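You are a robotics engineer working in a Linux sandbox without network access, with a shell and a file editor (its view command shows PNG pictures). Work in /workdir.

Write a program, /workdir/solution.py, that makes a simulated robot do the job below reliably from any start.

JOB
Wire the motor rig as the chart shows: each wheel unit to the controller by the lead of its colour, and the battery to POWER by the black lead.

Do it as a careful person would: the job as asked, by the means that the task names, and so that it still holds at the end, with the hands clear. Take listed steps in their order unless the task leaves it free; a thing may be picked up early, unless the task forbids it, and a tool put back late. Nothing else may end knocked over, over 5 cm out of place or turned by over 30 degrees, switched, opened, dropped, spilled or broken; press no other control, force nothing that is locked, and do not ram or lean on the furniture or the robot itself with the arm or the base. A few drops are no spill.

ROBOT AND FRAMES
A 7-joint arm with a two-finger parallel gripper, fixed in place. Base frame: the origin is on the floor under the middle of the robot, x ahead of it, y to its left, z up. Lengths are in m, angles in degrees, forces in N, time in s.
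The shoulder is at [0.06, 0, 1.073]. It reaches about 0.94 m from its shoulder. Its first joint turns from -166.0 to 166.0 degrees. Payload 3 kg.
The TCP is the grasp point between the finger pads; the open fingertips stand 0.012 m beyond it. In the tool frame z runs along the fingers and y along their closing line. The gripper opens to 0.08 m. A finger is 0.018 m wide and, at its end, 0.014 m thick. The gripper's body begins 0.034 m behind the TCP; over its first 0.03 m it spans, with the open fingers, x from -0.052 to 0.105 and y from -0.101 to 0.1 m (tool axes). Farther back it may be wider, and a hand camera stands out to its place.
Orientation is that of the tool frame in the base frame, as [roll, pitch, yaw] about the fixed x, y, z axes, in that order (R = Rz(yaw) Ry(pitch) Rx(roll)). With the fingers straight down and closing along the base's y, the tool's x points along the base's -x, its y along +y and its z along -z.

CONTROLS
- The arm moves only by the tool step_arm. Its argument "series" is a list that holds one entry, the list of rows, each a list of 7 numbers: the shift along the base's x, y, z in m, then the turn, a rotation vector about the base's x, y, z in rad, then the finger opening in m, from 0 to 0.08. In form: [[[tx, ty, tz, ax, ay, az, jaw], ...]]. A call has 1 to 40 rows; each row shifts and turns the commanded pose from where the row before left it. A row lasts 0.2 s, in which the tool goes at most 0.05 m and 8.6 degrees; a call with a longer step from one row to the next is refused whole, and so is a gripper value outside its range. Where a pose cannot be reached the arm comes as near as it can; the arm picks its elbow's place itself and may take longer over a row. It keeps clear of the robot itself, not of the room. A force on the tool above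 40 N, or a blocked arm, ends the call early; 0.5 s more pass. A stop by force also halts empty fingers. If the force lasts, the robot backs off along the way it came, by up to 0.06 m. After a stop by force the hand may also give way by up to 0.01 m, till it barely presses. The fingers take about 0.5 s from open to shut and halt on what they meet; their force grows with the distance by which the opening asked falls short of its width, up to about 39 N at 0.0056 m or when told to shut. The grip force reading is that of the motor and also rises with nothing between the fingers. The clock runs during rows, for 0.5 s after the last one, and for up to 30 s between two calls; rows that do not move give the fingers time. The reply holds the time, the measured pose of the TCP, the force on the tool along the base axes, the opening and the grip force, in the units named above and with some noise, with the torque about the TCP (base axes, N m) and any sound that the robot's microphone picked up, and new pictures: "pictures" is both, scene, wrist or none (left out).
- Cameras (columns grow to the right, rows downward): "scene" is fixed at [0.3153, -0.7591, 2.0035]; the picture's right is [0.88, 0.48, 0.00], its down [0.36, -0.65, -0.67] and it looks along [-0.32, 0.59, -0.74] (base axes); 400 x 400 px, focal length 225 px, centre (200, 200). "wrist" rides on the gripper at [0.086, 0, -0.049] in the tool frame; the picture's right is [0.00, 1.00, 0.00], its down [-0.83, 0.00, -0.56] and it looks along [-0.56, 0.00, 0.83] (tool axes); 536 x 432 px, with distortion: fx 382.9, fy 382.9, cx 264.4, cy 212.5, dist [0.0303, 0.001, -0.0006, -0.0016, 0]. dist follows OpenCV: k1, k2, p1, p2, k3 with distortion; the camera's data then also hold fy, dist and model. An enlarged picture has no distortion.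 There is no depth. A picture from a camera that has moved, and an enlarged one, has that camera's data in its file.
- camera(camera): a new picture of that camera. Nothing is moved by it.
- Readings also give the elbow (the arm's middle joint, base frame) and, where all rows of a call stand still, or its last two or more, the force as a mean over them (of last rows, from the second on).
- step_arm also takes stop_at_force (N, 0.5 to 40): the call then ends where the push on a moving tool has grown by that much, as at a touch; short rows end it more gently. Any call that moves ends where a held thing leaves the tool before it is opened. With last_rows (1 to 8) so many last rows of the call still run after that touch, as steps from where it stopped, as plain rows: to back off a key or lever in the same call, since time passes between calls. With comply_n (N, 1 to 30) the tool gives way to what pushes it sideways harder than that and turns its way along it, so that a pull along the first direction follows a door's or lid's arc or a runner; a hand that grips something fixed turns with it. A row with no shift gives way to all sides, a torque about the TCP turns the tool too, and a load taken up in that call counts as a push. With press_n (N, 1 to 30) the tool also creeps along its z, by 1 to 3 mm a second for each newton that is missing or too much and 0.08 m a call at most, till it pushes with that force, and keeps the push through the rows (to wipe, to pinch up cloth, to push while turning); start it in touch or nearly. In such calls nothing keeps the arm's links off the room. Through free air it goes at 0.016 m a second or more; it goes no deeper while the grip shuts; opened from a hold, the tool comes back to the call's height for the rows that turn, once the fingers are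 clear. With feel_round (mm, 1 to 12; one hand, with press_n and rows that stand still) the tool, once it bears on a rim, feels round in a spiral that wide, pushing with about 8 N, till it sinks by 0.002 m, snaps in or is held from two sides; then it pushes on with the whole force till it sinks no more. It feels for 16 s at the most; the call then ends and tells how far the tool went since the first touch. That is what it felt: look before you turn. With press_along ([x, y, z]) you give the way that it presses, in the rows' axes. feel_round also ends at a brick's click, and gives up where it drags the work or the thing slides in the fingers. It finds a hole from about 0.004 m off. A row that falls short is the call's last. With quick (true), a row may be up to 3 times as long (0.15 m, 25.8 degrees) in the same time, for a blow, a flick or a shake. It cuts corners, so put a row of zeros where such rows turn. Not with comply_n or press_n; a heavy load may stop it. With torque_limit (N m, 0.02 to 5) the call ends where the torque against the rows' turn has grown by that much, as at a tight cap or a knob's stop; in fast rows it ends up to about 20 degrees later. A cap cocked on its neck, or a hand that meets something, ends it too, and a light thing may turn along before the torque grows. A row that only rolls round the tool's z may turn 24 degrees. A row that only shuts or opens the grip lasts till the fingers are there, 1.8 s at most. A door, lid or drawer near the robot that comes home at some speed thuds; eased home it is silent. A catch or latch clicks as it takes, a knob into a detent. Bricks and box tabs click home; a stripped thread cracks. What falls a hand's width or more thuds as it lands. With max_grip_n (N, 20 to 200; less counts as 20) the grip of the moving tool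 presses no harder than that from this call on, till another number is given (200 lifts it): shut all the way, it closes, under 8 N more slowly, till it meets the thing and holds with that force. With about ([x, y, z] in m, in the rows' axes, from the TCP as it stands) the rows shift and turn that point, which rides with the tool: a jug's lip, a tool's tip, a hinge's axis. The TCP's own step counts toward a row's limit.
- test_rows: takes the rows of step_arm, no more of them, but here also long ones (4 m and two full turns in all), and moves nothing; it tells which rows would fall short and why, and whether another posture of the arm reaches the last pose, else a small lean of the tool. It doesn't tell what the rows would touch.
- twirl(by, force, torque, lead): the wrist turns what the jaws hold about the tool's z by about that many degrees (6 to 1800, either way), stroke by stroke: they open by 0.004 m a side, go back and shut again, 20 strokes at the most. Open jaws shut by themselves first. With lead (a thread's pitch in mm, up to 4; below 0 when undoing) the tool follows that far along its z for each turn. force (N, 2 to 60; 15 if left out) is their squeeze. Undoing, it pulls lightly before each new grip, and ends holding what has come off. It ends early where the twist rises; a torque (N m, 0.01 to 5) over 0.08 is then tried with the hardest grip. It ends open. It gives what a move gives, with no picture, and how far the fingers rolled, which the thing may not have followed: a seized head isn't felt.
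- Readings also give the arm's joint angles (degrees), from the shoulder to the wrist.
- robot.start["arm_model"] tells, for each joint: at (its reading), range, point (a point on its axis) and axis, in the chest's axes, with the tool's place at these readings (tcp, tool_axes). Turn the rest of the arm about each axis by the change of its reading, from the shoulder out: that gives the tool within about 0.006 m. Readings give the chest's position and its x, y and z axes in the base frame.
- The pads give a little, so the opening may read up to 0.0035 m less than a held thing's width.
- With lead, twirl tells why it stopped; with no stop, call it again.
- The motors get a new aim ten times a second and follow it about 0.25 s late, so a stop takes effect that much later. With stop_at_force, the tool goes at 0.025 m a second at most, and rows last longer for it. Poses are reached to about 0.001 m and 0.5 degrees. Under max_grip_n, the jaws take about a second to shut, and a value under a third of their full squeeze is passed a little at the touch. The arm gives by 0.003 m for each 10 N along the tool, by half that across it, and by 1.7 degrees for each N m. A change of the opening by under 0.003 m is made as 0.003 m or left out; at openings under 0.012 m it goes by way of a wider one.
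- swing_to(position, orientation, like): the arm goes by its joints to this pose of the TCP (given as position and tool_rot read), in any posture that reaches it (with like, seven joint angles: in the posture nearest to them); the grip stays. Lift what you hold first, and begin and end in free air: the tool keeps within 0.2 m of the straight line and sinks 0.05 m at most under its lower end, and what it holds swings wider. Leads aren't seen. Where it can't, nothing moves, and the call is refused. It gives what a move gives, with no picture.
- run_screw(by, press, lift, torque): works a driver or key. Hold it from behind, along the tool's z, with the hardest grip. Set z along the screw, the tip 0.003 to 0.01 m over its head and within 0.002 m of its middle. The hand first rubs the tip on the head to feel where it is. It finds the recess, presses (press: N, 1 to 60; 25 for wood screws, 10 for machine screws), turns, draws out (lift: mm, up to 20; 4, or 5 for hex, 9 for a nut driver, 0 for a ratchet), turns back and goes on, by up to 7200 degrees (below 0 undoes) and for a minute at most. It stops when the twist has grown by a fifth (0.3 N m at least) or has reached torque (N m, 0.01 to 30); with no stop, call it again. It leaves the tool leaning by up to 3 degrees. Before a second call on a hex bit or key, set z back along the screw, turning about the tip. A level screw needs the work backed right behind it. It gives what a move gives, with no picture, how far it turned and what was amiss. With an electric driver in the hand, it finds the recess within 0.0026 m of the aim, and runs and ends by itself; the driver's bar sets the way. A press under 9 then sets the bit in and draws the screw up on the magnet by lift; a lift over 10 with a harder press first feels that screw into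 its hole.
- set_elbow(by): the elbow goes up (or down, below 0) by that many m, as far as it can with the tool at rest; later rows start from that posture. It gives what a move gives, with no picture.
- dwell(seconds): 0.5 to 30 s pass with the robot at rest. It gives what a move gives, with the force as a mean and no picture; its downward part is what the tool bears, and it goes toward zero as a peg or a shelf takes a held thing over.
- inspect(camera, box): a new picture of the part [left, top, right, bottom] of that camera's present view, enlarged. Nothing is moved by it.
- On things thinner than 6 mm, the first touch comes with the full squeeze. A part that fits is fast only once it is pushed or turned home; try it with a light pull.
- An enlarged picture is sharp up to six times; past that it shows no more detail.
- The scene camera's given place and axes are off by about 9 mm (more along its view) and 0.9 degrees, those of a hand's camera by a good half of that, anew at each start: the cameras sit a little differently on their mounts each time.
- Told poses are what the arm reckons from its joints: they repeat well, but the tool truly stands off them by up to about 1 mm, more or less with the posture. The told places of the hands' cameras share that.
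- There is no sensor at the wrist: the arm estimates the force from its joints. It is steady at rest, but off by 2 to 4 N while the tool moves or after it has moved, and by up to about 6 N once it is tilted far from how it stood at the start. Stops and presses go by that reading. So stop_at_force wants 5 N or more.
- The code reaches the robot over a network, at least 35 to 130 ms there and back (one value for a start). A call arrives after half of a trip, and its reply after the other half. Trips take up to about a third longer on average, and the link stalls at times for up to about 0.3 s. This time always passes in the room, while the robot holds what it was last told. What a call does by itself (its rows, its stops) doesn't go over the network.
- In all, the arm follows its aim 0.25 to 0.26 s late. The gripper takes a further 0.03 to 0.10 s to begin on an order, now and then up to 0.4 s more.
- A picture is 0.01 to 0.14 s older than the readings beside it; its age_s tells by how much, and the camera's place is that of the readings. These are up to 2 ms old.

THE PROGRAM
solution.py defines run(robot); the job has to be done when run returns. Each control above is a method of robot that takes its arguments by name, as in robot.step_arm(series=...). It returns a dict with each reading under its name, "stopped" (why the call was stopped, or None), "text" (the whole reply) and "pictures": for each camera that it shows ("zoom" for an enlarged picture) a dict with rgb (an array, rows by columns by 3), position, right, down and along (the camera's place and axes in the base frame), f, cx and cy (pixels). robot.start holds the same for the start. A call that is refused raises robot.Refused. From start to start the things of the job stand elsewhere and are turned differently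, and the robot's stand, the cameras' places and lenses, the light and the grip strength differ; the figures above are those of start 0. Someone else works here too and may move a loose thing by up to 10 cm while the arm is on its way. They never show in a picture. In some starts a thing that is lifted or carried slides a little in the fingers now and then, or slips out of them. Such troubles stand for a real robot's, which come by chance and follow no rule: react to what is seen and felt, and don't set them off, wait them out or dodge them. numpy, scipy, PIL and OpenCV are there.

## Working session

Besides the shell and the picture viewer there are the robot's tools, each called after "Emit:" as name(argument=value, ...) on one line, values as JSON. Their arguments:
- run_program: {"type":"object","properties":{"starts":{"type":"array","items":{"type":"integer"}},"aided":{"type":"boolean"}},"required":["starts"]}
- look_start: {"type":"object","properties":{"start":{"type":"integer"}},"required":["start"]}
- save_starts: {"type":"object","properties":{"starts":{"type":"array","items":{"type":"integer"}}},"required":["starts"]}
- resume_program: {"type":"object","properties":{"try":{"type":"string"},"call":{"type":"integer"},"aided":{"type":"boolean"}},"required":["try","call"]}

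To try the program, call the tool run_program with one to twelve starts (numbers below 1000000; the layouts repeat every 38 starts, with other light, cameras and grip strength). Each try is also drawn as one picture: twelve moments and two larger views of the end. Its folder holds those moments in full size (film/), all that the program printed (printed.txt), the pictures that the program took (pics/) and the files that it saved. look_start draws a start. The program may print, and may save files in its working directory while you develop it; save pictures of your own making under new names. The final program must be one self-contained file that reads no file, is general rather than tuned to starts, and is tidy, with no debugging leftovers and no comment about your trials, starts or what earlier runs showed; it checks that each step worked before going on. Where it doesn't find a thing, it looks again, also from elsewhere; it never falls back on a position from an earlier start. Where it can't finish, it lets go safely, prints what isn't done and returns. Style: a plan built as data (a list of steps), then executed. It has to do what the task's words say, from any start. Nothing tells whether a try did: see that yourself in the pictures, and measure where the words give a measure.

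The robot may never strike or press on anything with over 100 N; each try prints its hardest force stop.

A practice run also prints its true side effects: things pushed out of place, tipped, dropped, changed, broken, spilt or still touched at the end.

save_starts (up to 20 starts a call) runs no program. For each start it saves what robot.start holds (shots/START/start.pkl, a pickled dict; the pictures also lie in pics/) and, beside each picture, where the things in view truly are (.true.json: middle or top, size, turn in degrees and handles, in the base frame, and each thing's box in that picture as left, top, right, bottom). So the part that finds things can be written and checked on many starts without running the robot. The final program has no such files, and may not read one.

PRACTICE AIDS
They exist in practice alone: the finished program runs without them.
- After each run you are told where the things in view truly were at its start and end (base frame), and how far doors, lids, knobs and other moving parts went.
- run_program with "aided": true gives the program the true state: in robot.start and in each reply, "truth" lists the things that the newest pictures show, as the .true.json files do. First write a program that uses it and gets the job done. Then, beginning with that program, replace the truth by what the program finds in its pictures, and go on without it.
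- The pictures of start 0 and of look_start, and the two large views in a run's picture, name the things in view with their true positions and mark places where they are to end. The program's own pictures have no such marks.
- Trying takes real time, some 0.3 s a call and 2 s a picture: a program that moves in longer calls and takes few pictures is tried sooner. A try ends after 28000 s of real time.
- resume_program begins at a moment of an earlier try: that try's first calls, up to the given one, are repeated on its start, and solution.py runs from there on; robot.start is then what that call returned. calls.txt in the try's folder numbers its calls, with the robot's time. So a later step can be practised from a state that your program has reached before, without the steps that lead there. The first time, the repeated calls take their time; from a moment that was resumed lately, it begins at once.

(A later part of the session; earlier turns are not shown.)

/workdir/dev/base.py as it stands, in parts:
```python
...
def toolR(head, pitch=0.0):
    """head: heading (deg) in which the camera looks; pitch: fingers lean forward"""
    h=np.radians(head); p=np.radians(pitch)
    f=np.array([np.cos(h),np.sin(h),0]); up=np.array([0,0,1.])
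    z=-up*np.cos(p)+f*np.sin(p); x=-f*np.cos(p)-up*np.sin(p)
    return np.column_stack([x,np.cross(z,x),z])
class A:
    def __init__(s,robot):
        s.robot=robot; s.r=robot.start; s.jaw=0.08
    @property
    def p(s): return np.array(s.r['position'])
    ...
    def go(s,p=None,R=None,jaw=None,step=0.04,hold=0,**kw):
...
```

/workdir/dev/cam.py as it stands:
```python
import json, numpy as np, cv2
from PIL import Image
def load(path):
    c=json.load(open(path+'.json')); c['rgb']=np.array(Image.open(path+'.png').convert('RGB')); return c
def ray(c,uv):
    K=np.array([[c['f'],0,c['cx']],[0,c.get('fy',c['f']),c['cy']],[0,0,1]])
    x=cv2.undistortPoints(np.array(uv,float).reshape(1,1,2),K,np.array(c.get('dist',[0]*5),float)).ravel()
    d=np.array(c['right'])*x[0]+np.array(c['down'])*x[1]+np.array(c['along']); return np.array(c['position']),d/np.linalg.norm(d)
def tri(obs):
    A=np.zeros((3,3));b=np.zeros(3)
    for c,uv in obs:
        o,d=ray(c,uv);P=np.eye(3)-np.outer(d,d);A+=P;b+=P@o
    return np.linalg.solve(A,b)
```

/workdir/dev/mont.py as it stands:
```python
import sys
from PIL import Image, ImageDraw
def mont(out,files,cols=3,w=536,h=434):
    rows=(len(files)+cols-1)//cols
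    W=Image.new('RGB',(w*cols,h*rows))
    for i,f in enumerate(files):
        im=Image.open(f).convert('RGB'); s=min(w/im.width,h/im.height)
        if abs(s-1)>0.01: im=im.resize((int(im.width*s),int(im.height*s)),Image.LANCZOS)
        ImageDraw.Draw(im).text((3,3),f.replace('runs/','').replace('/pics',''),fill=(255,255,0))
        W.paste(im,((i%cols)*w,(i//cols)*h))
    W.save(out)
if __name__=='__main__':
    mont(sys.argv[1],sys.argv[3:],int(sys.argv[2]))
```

View /workdir/pics/m.png

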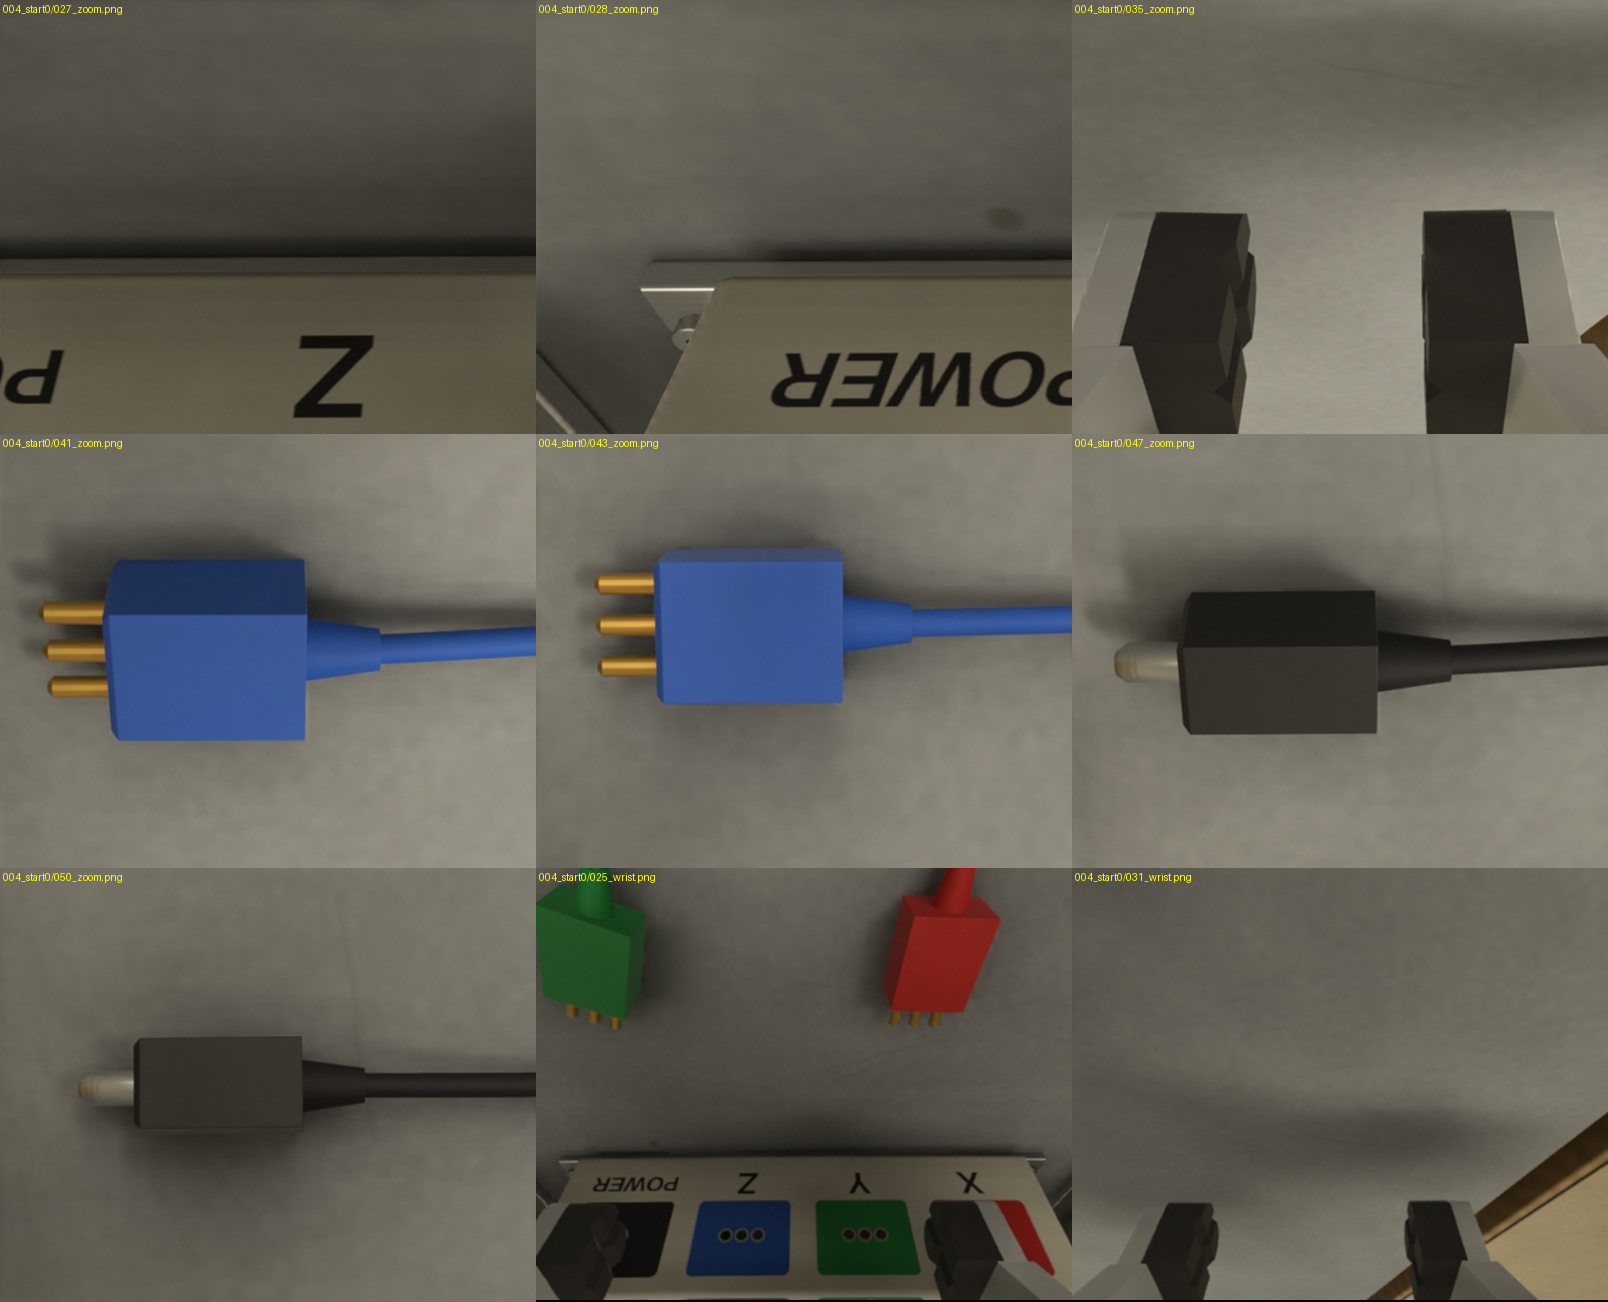

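```bash
cd /workdir/dev; df -h . | tail -1; cat > ba0.py <<'EOF'
from cam import *
import glob
from scipy.optimize import least_squares
from scipy.spatial.transform import Rotation as Rot
from scipy import ndimage as ndi
fs=['../runs/004_start0/pics/%03d_wrist'%i for i in (8,15,16,18,19,21,22,24,25)]
C=[load(f) for f in fs]
S=np.array([[0.3716,0.7786,0.7729],[0.4406,0.7056,0.7755],[0.5126,0.6309,0.7774],[0.5456,0.5989,0.7773],[0.5794,0.5656,0.7773],[0.6158,0.5347,0.7754],[0.6862,0.4573,0.7793],[0.7688,0.3823,0.7763]])
def proj(c,P,x):
    R=np.column_stack([c['right'],c['down'],c['along']]); o=np.array(c['position'])+R@x[:3]; R=R@Rot.from_rotvec(x[3:6]).as_matrix()
    q=(P-o)@R; a,b=q[...,0]/q[...,2],q[...,1]/q[...,2]; k1,k2,p1,p2,_=c['dist']; k1=k1+x[9]; r=a*a+b*b; g=1+k1*r+k2*r*r
    f=c['f']*(1+x[6])
    return np.stack([f*(a*g+2*p1*a*b+p2*(r+2*a*a))+c['cx']+x[7],f*(b*g+p1*(r+2*b*b)+2*p2*a*b)+c['cy']+x[8]],-1)
x=np.zeros(10); h=np.radians(45)
for it in range(3):
    l=np.array([-np.sin(h),np.cos(h),0]); Z=np.array([0,0,1.]); obs=[]; T=np.zeros((len(C)*200,8*240,3),np.uint8)
    u,v=np.meshgrid((np.arange(240)-119.5)/4000,(np.arange(200)-99.5)/4000)
    for i,c in enumerate(C):
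        for j in range(8):
            P=S[j]-u[...,None]*l-v[...,None]*Z; m=proj(c,P,x).astype(np.float32)
            im=cv2.remap(c['rgb'],m[...,0],m[...,1],cv2.INTER_CUBIC); T[i*200:i*200+200,j*240:j*240+240]=im
            im=im.astype(float); col=np.median(im[60:140,70:170].reshape(-1,3),0)
            bg=np.median(np.r_[im[60:140,30:40].reshape(-1,3),im[60:140,200:210].reshape(-1,3)],0)
            d=bg-col
            if d@d<100: continue
            t=(im-col)@d/(d@d); lab,n=ndi.label(ndi.binary_opening(ndi.binary_fill_holes(t<0.5),iterations=8)); k=lab[100,120]
            if not k: continue
            yy,xx=np.nonzero(lab==k); w,hh=xx.std()*12**.5/4,yy.std()*12**.5/4
            ok=abs(w-36)<2.5 and abs(hh-29)<2.5
            if it==2 and ok and i in(1,7,8): print(i,j,round(w,2),round(hh,2),np.degrees(np.mean((xx-xx.mean())*(yy-yy.mean()))/xx.var()).round(2))
            if ok: obs.append((i,j,proj(c,P[lab==k].mean(0),x)))
    for free in (1e-5,1):
        def res(p):
            r=[(proj(C[i],p[10+3*j:13+3*j],p)-uv)/0.3 for i,j,uv in obs]
            return np.r_[np.concatenate(r),p[:3]/0.005,p[3:6]/0.01,p[6]/0.02/free,p[7:9]/3/free,p[9]/0.02/free]
        s=least_squares(res,np.r_[x[:6],0,0,0,0,S.ravel()],loss='soft_l1',x_scale='jac'); x=s.x[:10]; S=s.x[10:].reshape(8,3)
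        print(len(obs),'rms',np.sqrt(np.mean(s.fun[:-10]**2))*0.3,np.median(abs(s.fun[:-10]))*.3,(x[:3]*1000).round(2),np.degrees(x[3:6]).round(2),x[6:].round(4))
        d=S[0]-S[7]; h=np.arctan2(-d[0],d[1])
        if it==2:
            M=np.array([[np.cos(h),np.sin(h),0],[-np.sin(h),np.cos(h),0],[0,0,1]]); print(np.degrees(h)); print(np.c_[S,S@M.T].round(4))
Image.fromarray(T[[*range(200,800),*range(1400,1800)]]).resize((1440,750)).save('../pics/m.png')
EOF
python3 ba0.py
```

```text
/dev/vda        252G  1.4G   80G   2% /
35 rms 0.5407008788591997 0.06716555010771685 [ 6.91  1.51 -2.99] [0.05 0.09 0.22] [ 0. -0. -0.  0.]
35 rms 0.44668599573912016 0.10157577149612962 [ 7.02  1.19 -4.41] [0.4  0.02 0.24] [ 0.0034 -0.4659 -2.7271  0.0058]
27 rms 0.2479071544916877 0.06144087664863207 [ 6.93  2.1  -2.83] [0.1  0.1  0.25] [ 0.  0. -0. -0.]
27 rms 0.20407608746244085 0.060993234323717616 [ 6.82  2.12 -3.76] [0.4  0.11 0.25] [ 0.0041  0.0081 -2.0485 -0.0039]
7 5 36.32 29.23 -14.54
2 rms 9.4175024751558e-08 6.24887661615503e-08 [-0. -0. -0.] [ 0. -0.  0.] [-0.  0.  0. -0.]
10.17049626729573
[[ 3.100000e-01  6.628000e-01  8.636000e-01  4.221000e-01  5.976000e-01
   8.636000e-01]
 [ 4.325000e-01  7.102000e-01  7.808000e-01  5.511000e-01  6.226000e-01
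   7.808000e-01]
 [ 5.071000e-01  6.345000e-01  7.814000e-01  6.112000e-01  5.350000e-01
   7.814000e-01]
 [ 5.398000e-01  6.021000e-01  7.814000e-01  6.376000e-01  4.973000e-01
   7.814000e-01]
 [ 5.722000e-01  5.695000e-01  7.813000e-01  6.638000e-01  4.596000e-01
   7.813000e-01]
 [ 6.095000e-01  5.330000e-01  7.798000e-01  6.941000e-01  4.170000e-01
   7.798000e-01]
 [ 6.606000e-01  4.275000e-01  8.050000e-01  7.258000e-01  3.042000e-01
   8.050000e-01]
 [ 5.823010e+01 -3.221977e+02  8.939800e+00  4.221000e-01 -3.274171e+02
   8.939800e+00]]
2 rms 2.2837603180827034e-10 1.54486201608961e-10 [-0. -0. -0.] [ 0. -0.  0.] [-0.  0.  0. -0.]
10.17049626729573
[[ 3.100000e-01  6.628000e-01  8.636000e-01  4.221000e-01  5.976000e-01
   8.636000e-01]
 [ 4.325000e-01  7.102000e-01  7.808000e-01  5.511000e-01  6.226000e-01
   7.808000e-01]
 [ 5.071000e-01  6.345000e-01  7.814000e-01  6.112000e-01  5.350000e-01
   7.814000e-01]
 [ 5.398000e-01  6.021000e-01  7.814000e-01  6.376000e-01  4.973000e-01
   7.814000e-01]
 [ 5.722000e-01  5.695000e-01  7.813000e-01  6.638000e-01  4.596000e-01
   7.813000e-01]
 [ 6.095000e-01  5.330000e-01  7.798000e-01  6.941000e-01  4.170000e-01
   7.798000e-01]
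 [ 6.606000e-01  4.275000e-01  8.050000e-01  7.258000e-01  3.042000e-01
   8.050000e-01]
 [ 5.823010e+01 -3.221977e+02  8.939800e+00  4.221000e-01 -3.274171e+02
   8.939800e+00]]
```

View /workdir/pics/m.png

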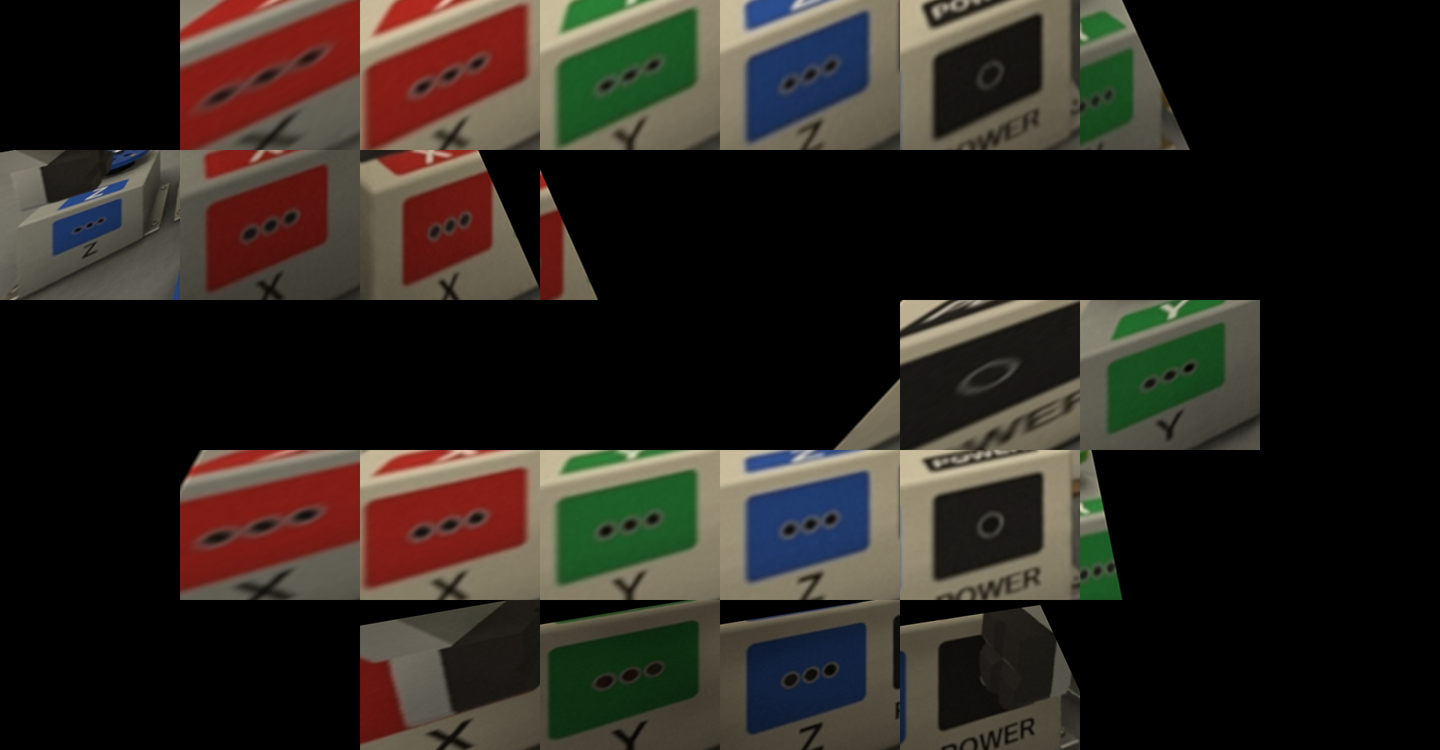

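```bash
cd /workdir/dev; sed -i 's/ok=abs(w-36)<2.5 and abs(hh-29)<2.5/ok=abs(w-37)<(5 if it==0 else 2) and abs(hh-26.5)<(5 if it==0 else 2) and im[50:150,30:210].sum(-1).min()>0/; s#p\[9\]/0.02/free\]#p[9]/0.02/free,(p[10:]-S.ravel())/0.05]#; s/s.fun\[:-10\]/s.fun[:-34]/g; s/if it==2 and ok and i in(1,7,8)/if it==2 and ok and i in(1,2,3,8)/' ba0.py; sed -i '1a np.set_printoptions(suppress=True,linewidth=150)' ba0.py; python3 ba0.py
```

```text
35 rms 0.22927886489533922 0.07890614302236543 [ 6.97  1.86 -2.71] [0.09 0.1  0.23] [-0. -0.  0.  0.]
35 rms 0.22380350115466824 0.080757073660223 [ 7.    1.74 -2.74] [ 0.09 -0.1   0.24] [-0.0002 -1.3403 -0.1072 -0.0023]
32 rms 0.11486790786728354 0.057913399085961714 [ 7.12  1.81 -2.79] [0.07 0.09 0.24] [-0. -0.  0.  0.]
32 rms 0.10906425297160592 0.04850028784750294 [ 7.17  1.62 -2.74] [-0.01  0.    0.26] [-0.0013 -0.5264  0.4273  0.0053]
1 1 35.21 27.76 -0.0
1 2 35.39 27.39 -0.03
1 3 35.61 27.65 0.68
1 4 35.76 27.62 0.63
1 5 35.58 27.41 0.06
1 6 35.49 27.84 0.67
2 0 36.46 28.34 0.6
2 1 35.75 27.76 0.43
3 5 35.22 27.75 0.4
8 3 35.74 27.89 0.21
8 4 35.88 28.09 0.25
31 rms 0.10476254795338798 0.05645785058523245 [ 7.05  1.8  -2.83] [0.08 0.09 0.23] [-0. -0.  0.  0.]
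45.35942969532148
[[ 0.3634  0.7853  0.7774  0.8141  0.2932  0.7774]
 [ 0.4321  0.7098  0.781   0.8086  0.1913  0.781 ]
 [ 0.507   0.6344  0.7812  0.8077  0.085   0.7812]
 [ 0.5398  0.602   0.781   0.8076  0.0389  0.781 ]
 [ 0.5722  0.5695  0.781   0.8073 -0.007   0.781 ]
 [ 0.6048  0.5369  0.7811  0.807  -0.053   0.7811]
 [ 0.6796  0.4622  0.7812  0.8064 -0.1588  0.7812]
 [ 0.7662  0.3875  0.7754  0.8141 -0.2729  0.7754]]
31 rms 0.10030669729006807 0.048862520602465764 [ 7.07  1.75 -2.63] [-0.06  0.03  0.24] [-0.001  -0.4307  0.9306  0.0018]
45.36189389848845
[[ 0.3634  0.7853  0.7773  0.8141  0.2932  0.7773]
 [ 0.4322  0.7098  0.7809  0.8087  0.1912  0.7809]
 [ 0.507   0.6344  0.7812  0.8077  0.085   0.7812]
 [ 0.5397  0.602   0.781   0.8076  0.0389  0.781 ]
 [ 0.5722  0.5694  0.781   0.8073 -0.0071  0.781 ]
 [ 0.6048  0.5369  0.7811  0.807  -0.0531  0.7811]
 [ 0.6794  0.462   0.7813  0.8062 -0.1588  0.7813]
 [ 0.7662  0.3875  0.7754  0.8141 -0.2729  0.7754]]
```

View /workdir/pics/m.png

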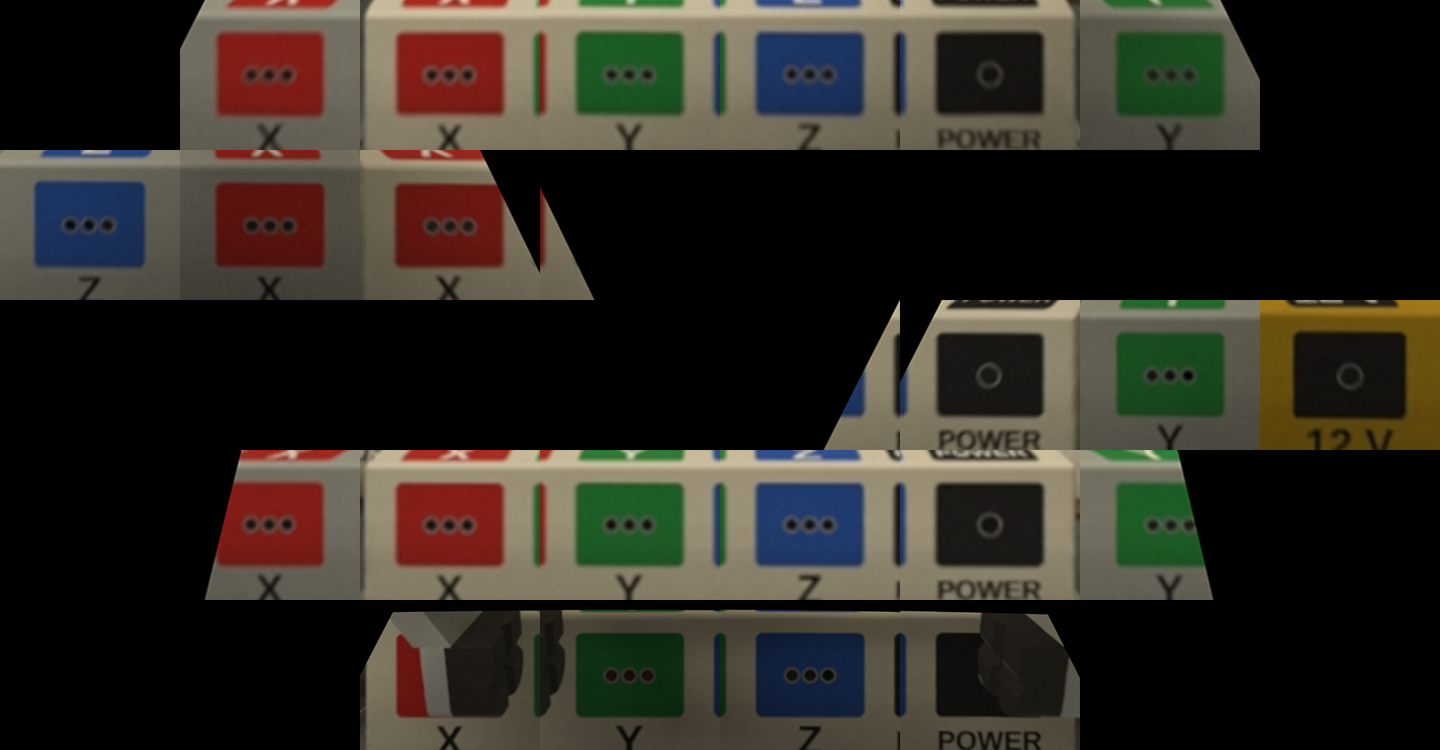

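```bash
cd /workdir; sed -i "s/^        print('go'.*/        if s.v: print('go',np.round(p,4),'->',s.r['position'],s.r['tool_rot'],'F',s.r['contact_force'],'w',s.r['gripper_width'],s.r['grasp_force'],s.r['stopped'],'t',s.r['time_s'])/; s/s.jaw=0.08$/s.jaw=0.08; s.v=False/" dev/base.py; cat >> dev/base.py <<'EOF'
def hv(h): return np.array([np.cos(np.radians(h)),np.sin(np.radians(h)),0])
f=hv(45); l=hv(135); Z=np.array([0,0,1.]); M=np.array([f,l,Z]); c=np.array([0.556,0.5857,0.781])
STD={'stopped','text','time_s','position','tool_rot','contact_force','torque','gripper_width','grasp_force','joint angles','elbow','chest position','chest axes','pictures','truth',"joints allow a turn about the tool's z of",'mean force'}
def rep(a,tag,ref):
    r=a.r; print(tag,(M@(a.p-ref)*1000).round(1),r['tool_rot'],'F',(M@r['contact_force']).round(1),'w',r['gripper_width'],r['grasp_force'],'t',r['time_s'],r['stopped'] or '',{k:v for k,v in r.items() if k not in STD} or '')
def plugs(r,n): print('   ',[(t['centre'],t['yaw']+90,t['tilt']) for t in r.get('truth',[]) if 'plug' in t['name'] and n in t['name']])
EOF
cat dev/base.py > solution.py; cat >> solution.py <<'EOF'
def run(robot):
    a=A(robot)
    def rel(d,n=1,hold=0,**kw):
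        a.r=robot.step_arm(series=[[[*map(float,d/n),0,0,0,a.jaw]]*n+[[0,0,0,0,0,0,a.jaw]]*hold],**kw)
    first=True
    for name,P,hd,s,offs in (('red',[0.393,0.608,0.747],52,0.175,[(4,0),(3,0),(2,0),(1,0),(0,0)]),('red',[0.465,0.543,0.747],42,0.069,[(0,4),(0,3),(0,2),(0,1),(0,0),(0,-1)]),('black',[0.648,0.423,0.747],36,-0.069,[(-4,0),(-3,0),(-2,0),(-1,0),(0,0)])):
        P=np.array(P)
        a.go(P+0.1*Z,toolR(hd,10),jaw=0.04,pictures='wrist')
        t=min([t for t in a.r['truth'] if 'plug' in t['name'] and name in t['name']],key=lambda t:np.linalg.norm(t['centre']-P)); P=np.array(t['centre']); hd=t['yaw']+90
        g=P-0.0015*hv(hd)+0.009*Z
        a.go(g+0.03*Z,toolR(hd,10),hold=2); rep(a,'above',g)
        if first:
            for k in range(6): rel(0.0003*l); rep(a,' +.3l',g)
            for k in range(6): rel(-0.0003*l+0.0003*Z); rep(a,' -.3l+.3z',g)
            a.go(g+0.002*Z,toolR(hd,10)); rel(-0.008*Z,8,stop_at_force=6); rep(a,'table',g)
            first=False
        a.go(g,toolR(hd,10),hold=2); rep(a,'at',g)
        a.go(jaw=0.0,hold=2,pictures='wrist'); rep(a,'shut',g); plugs(a.r,name)
        a.go(g+0.04*Z,hold=2,pictures='wrist'); rep(a,'lift',g); plugs(a.r,name)
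        e=c+s*l-0.015*f+0.008*Z
        a.go(e-0.035*f,toolR(45,10),step=0.02,hold=2,pictures='wrist'); rep(a,'pre',e); plugs(a.r,name)
        for dl,dz in offs:
            a.go(e-0.013*f+dl*l/1000+dz*Z/1000,toolR(45,10),hold=2); rep(a,'near',e)
            rel(0.016*f,16,stop_at_force=6); rep(a,'  push',e)
            if (a.p-e)@f>-0.006: break
        rel(0.012*f,12,stop_at_force=22,pictures='wrist'); rep(a,'  home',e); plugs(a.r,name); print(a.r['text'])
        a.jaw=0.028; rel(0*f,hold=2); rep(a,'  open',e)
        rel(0.05*Z,4); rel(-0.05*f,2,pictures='wrist'); plugs(a.r,name)
EOF
```

```text
(no output)
```

Emit:
run_program(starts=[0], aided=true)

```text
start 0: the program ran to its end; ended at 110 s after 76 calls; force stops 0; side effects: none; picture: runs/005_start0/film.png
truly, at the start (base frame, m): red motor lead middle [0.341, 0.488, 0.743]; red motor plug middle [0.393, 0.608, 0.747], turned -38.0 degrees; red motor plug middle [0.465, 0.543, 0.747], turned -48.0 degrees; green motor lead middle [0.43, 0.39, 0.743]; green motor plug middle [0.528, 0.48, 0.747], turned -66.0 degrees; green motor plug middle [0.564, 0.387, 0.747], turned -70.0 degrees; blue motor lead middle [0.233, 0.652, 0.743]; blue motor plug middle [0.31, 0.762, 0.747], turned -57.0 degrees; blue motor plug middle [0.364, 0.679, 0.747], turned -57.0 degrees; black power lead middle [0.578, 0.309, 0.743]; black power plug middle [0.648, 0.423, 0.747], turned -54.0 degrees; black power plug middle [0.707, 0.342, 0.747], turned -54.0 degrees
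truly, at the end (base frame, m): red motor plug middle [0.494, 0.62, 0.778], turned -45.0 degrees; green motor lead middle [0.43, 0.39, 0.743]; green motor plug middle [0.528, 0.48, 0.747], turned -66.0 degrees; green motor plug middle [0.564, 0.387, 0.747], turned -70.0 degrees; black power lead middle [0.555, 0.37, 0.752]; black power plug middle [0.596, 0.527, 0.78], turned -45.0 degrees; wiring chart middle [0.719, 0.703, 0.873], turned -46.0 degrees
 w 0.0132 38.4 t 92.1 stopped in row 7: the force on the tool changed by as much as was asked; the commanded pose now lies on the row's line, as far along as the tool got {'stopped in row 7': "the force on the tool changed by as much as was asked; the commanded pose now lies on the row's line, as far along as the tool got"}
near [-12.9  -2.    0.5] [-179.8, 10.0, -135.2] F [0.4 0.2 0.6] w 0.0132 38.5 t 93.2  
  push [-8.1 -0.  -0.2] [-179.8, 10.0, -135.1] F [-0.5  3.2 -0.3] w 0.0132 39.3 t 95.4 stopped in row 8: the force on the tool changed by as much as was asked; the commanded pose now lies on the row's line, as far along as the tool got {'stopped in row 8': "the force on the tool changed by as much as was asked; the commanded pose now lies on the row's line, as far along as the tool got"}
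near [-12.9  -3.    1. ] [179.7, 10.1, -135.2] F [ 0.6  0.8 -0.3] w 0.0132 39.0 t 96.5  
  push [-8.5 -3.   0.1] [179.7, 10.1, -135.2] F [-0.6  1.2  0.8] w 0.0132 38.6 t 98.7 stopped in row 8: the force on the tool changed by as much as was asked; the commanded pose now lies on the row's line, as far along as the tool got {'stopped in row 8': "the force on the tool changed by as much as was asked; the commanded pose now lies on the row's line, as far along as the tool got"}
near [-12.7  -0.6   0.8] [-179.8, 10.0, -134.6] F [0.7 1.3 0.8] w 0.0132 38.9 t 99.8  
  push [-6.8 -0.4 -0.3] [-179.8, 9.9, -134.6] F [-1.8  1.3  1. ] w 0.0132 39.6 t 102.4 stopped in row 10: the force on the tool changed by as much as was asked; the commanded pose now lies on the row's line, as far along as the tool got {'stopped in row 10': "the force on the tool changed by as much as was asked; the commanded pose now lies on the row's line, as far along as the tool got"}
  home [ 1.  -0.  -0.2] [-179.8, 9.6, -134.7] F [-13.9   1.8   1.5] w 0.0132 38.7 t 105.4  {'heard': 'snap'}
    [([0.596, 0.527, 0.78], 46.0, 89)]
time_s: 105.4
position: [0.5949, 0.527, 0.7888]
tool_rot: [-179.8, 9.6, -134.7]
contact_force: [-11.1, -8.6, 1.5]
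torque: [-0.09, -0.27, 0.05]
gripper_width: 0.0132
grasp_force: 38.7
joint angles: [41.0, 53.5, 4.4, 82.3, -5.9, 34.9, 2.5]
elbow: [0.2851, 0.2031, 1.1951]
joints allow a turn about the tool's z of: [140.0, -230.0]
chest position: [-0.0005, -0.0001, 1.0732]
chest axes: [[1.0, 0.0, 0.0003], [0.0, 1.0, 0.0002], [-0.0003, -0.0002, 1.0]]
heard: snap
  open [ 0.9 -0.1 -0.3] [-179.8, 9.6, -134.7] F [-0.1  1.5  0.6] w 0.0281 0.1 t 107.2  
    [([0.596, 0.527, 0.78], 45.0, 90)]
```

```bash
cd /workdir; d=$(ls -d runs/* | tail -1); head -62 $d/printed.txt | cut -c1-260; rm pics/m.png; python3 dev/mont.py pics/m.png 4 $(ls $d/pics/*wrist.png | tail -n +2 | awk 'NR%6!=1 && NR%6!=3')
```

```text
above [ 0.7 -0.5 30. ] [-179.9, 10.0, -128.0] F [-0.7  0.7  0.1] w 0.0399 0.2 t 3.9  
 +.3l [ 0.7 -0.5 30.1] [-179.9, 10.0, -128.0] F [-0.7  0.7  0.3] w 0.0399 0.0 t 4.7  
 +.3l [ 1.1  0.5 30.3] [-179.9, 10.0, -128.0] F [-0.4 -0.3 -0.2] w 0.0399 0.1 t 5.5  
 +.3l [ 1.   0.4 30.3] [-179.9, 10.0, -128.0] F [-0.5 -0.4 -0.1] w 0.0399 0.0 t 6.2  
 +.3l [ 1.1  0.5 30.3] [-179.9, 10.0, -128.0] F [-0.4 -0.3 -0.2] w 0.0399 0.1 t 7.0  
 +.3l [ 1.1  0.5 30.3] [-179.9, 10.0, -128.0] F [-0.4 -0.4 -0.2] w 0.0399 0.0 t 7.8  
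 +.3l [ 0.3  2.  30.2] [-179.9, 10.0, -128.0] F [ 0.6  0.6 -0.2] w 0.0399 0.0 t 8.6  
 -.3l+.3z [ 0.4  2.  30.2] [-179.9, 10.0, -128.0] F [ 0.6  0.7 -0.2] w 0.0399 0.1 t 9.3  
 -.3l+.3z [-0.1  0.5 30.2] [-179.9, 10.0, -128.0] F [-0.3  0.6 -0.6] w 0.0399 0.0 t 10.3  
 -.3l+.3z [ 0.9  0.7 30.9] [-179.9, 10.0, -128.0] F [-0.   0.8 -1.3] w 0.0399 0.0 t 11.1  
 -.3l+.3z [ 0.7  0.8 30.7] [-179.9, 10.0, -128.0] F [ 0.1  0.8 -1.2] w 0.0399 0.0 t 11.8  
 -.3l+.3z [ 0.3 -0.3 31.8] [-179.9, 10.0, -128.0] F [-0.7  0.6 -2. ] w 0.0399 0.0 t 12.6  
 -.3l+.3z [ 0.3 -0.3 31.6] [-179.9, 10.0, -128.0] F [-0.7  0.6 -1.9] w 0.0399 0.1 t 13.3  
table [ 0.1  0.  -2.3] [179.9, 10.2, -128.1] F [-0.2 -0.1  1.7] w 0.0399 0.2 t 16.5 stopped in row 8: the force on the tool changed by as much as was asked; the commanded pose now lies on the row's line, as far along as the tool got {'stopped in row 8': "the f
at [ 0.  -0.2 -0.4] [179.9, 10.3, -128.1] F [-1.1  0.8  1.1] w 0.0399 0.1 t 17.6  
shut [ 0.  -0.2 -0.5] [179.7, 9.8, -128.1] F [-0.5  0.9  0.6] w 0.0191 38.8 t 19.0  
    [([0.393, 0.607, 0.748], 51.0, 92)]
lift [ 0.   0.3 40.2] [179.7, 9.8, -128.1] F [-0.1  1.6 -1.4] w 0.0191 38.6 t 20.4  
    [([0.393, 0.607, 0.788], 51.0, 92), ([0.465, 0.543, 0.747], 42.0, 90)]
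pre [-34.9   0.1   0.2] [-179.6, 10.3, -134.9] F [0.4 0.4 0.5] w 0.0191 39.4 t 22.2  
    [([0.398, 0.675, 0.781], 44.0, 92)]
near [-12.6   3.3  -0.1] [179.6, 9.7, -135.3] F [-0.8  0.6 -0.4] w 0.0191 39.1 t 23.3  
  push [-9.   3.6 -0.4] [179.6, 9.7, -135.3] F [ 0.2 -0.1 -0.3] w 0.0191 38.9 t 25.2 stopped in row 6: the force on the tool changed by as much as was asked; the commanded pose now lies on the row's line, as far along as the tool got {'stopped in row 6': "the 
near [-12.5   3.7   0.5] [-179.7, 10.0, -134.7] F [-1.1  0.1 -0.2] w 0.0191 38.5 t 26.4  
  push [-9.3  3.5 -0.5] [-179.7, 10.0, -134.7] F [-1.1  0.1  1.4] w 0.0191 38.7 t 28.5 stopped in row 8: the force on the tool changed by as much as was asked; the commanded pose now lies on the row's line, as far along as the tool got {'stopped in row 8': "th
near [-13.1   1.7   1. ] [179.8, 10.1, -135.3] F [0.9 0.4 0.4] w 0.0191 38.7 t 29.6  
  push [-9.1  1.7  1.2] [179.8, 10.2, -135.3] F [-0.1  1.3  0.6] w 0.0191 39.0 t 31.6 stopped in row 7: the force on the tool changed by as much as was asked; the commanded pose now lies on the row's line, as far along as the tool got {'stopped in row 7': "the
near [-13.1   1.   -0.4] [-179.9, 10.0, -134.9] F [-0.1 -0.1  0.4] w 0.0191 38.8 t 32.7  
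  push [-9.4  0.3 -1.2] [-179.8, 10.0, -135.0] F [-2.4 -1.4  0.4] w 0.0191 38.8 t 34.6 stopped in row 7: the force on the tool changed by as much as was asked; the commanded pose now lies on the row's line, as far along as the tool got {'stopped in row 7': "th
near [-12.8   1.1   0.9] [-179.9, 10.0, -134.8] F [-0.4  1.6  0.9] w 0.0191 39.0 t 35.8  
  push [-8.8  0.6  1.1] [-179.9, 10.1, -134.9] F [ 0.1  1.3 -0.8] w 0.0191 39.4 t 37.7 stopped in row 6: the force on the tool changed by as much as was asked; the commanded pose now lies on the row's line, as far along as the tool got {'stopped in row 6': "th
  home [-9.2  0.6 -0.2] [-179.9, 9.9, -134.9] F [ 0.1  0.6 -1.1] w 0.0191 39.1 t 38.9 stopped in row 3: the force on the tool changed by as much as was asked; the commanded pose now lies on the row's line, as far along as the tool got {'stopped in row 3': "the
    [([0.416, 0.693, 0.78], 45.0, 89)]
time_s: 38.9
position: [0.4147, 0.6928, 0.7888]
tool_rot: [-179.9, 9.9, -134.9]
contact_force: [-0.4, 0.5, -1.1]
torque: [-0.04, 0.14, 0.01]
gripper_width: 0.0191
grasp_force: 39.1
joint angles: [62.3, 58.8, 1.4, 71.9, -6.8, 40.1, 22.7]
elbow: [0.2039, 0.278, 1.1662]
joints allow a turn about the tool's z of: [110.0, -250.0]
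chest position: [-0.0003, 0.0001, 1.0732]
chest axes: [[1.0, 0.0, 0.0], [0.0, 1.0, 0.0], [0.0, 0.0, 1.0]]
stopped in row 3: the force on the tool changed by as much as was asked; the commanded pose now lies on the row's line, as far along as the tool got
  open [-9.3  0.6  0.9] [-179.8, 9.9, -134.9] F [ 0.9  0.5 -0.9] w 0.0281 0.0 t 40.2  
    [([0.417, 0.692, 0.747], 44.0, 90)]
above [ 0.6 -0.  29.7] [-180.0, 9.8, -139.1] F [-0.   1.1 -0.2] w 0.0403 0.0 t 45.4  
at [ 0.1 -0.4  0.4] [-179.8, 10.0, -139.1] F [-0.7  0.1  0.3] w 0.0403 0.1 t 46.6  
shut [ 0.  -0.3  0.3] [-179.8, 10.0, -139.1] F [-0.7  0.4  0.2] w 0.0191 38.9 t 48.0  
    [([0.466, 0.542, 0.747], 42.0, 91)]
lift [-0.3  0.3 40.2] [-179.8, 10.0, -139.1] F [ 0.3  1.  -0.2] w 0.0191 39.0 t 49.1  
    [([0.417, 0.692, 0.747], 44.0, 90), ([0.465, 0.543, 0.787], 42.0, 91)]
pre [-34.9   0.    0.3] [-179.9, 10.0, -135.1] F [0.1 0.8 0.1] w 0.0191 38.9 t 50.7  
    [([0.417, 0.692, 0.747], 44.0, 90), ([0.473, 0.6, 0.781], 46.0, 91)]
near [-13.2  -0.2   3.7] [-179.9, 10.0, -135.2] F [-1.4  1.7  0. ] w 0.0191 39.6 t 51.9  
  push [-9.3 -0.2  3.5] [-179.9, 10.0, -135.2] F [-1.6  0.9 -0.5] w 0.0191 39.2 t 53.9 stopped in row 7: the force on the tool changed by as much as was asked; the commanded pose now lies on the row's line, as far along as the tool got {'stopped in row 7': "th
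near [-12.5   0.1   3.1] [179.6, 10.1, -134.8] F [ 0.1  0.8 -0.3] w 0.0191 39.1 t 55.0  
  push [-9.5  0.4  3. ] [179.6, 10.1, -134.8] F [-0.6  1.2  0. ] w 0.0191 38.8 t 57.0 stopped in row 7: the force on the tool changed by as much as was asked; the commanded pose now lies on the row's line, as far along as the tool got {'stopped in row 7': "the
near [-12.9  -0.7   2. ] [-179.9, 10.0, -135.2] F [-0.4  1.6 -0.7] w 0.0191 38.7 t 58.2  
  push [-9.2 -0.4  1.4] [-179.9, 10.0, -135.2] F [0.3 1.  0.4] w 0.0191 38.7 t 60.3 stopped in row 7: the force on the tool changed by as much as was asked; the commanded pose now lies on the row's line, as far along as the tool got {'stopped in row 7': "the f
```

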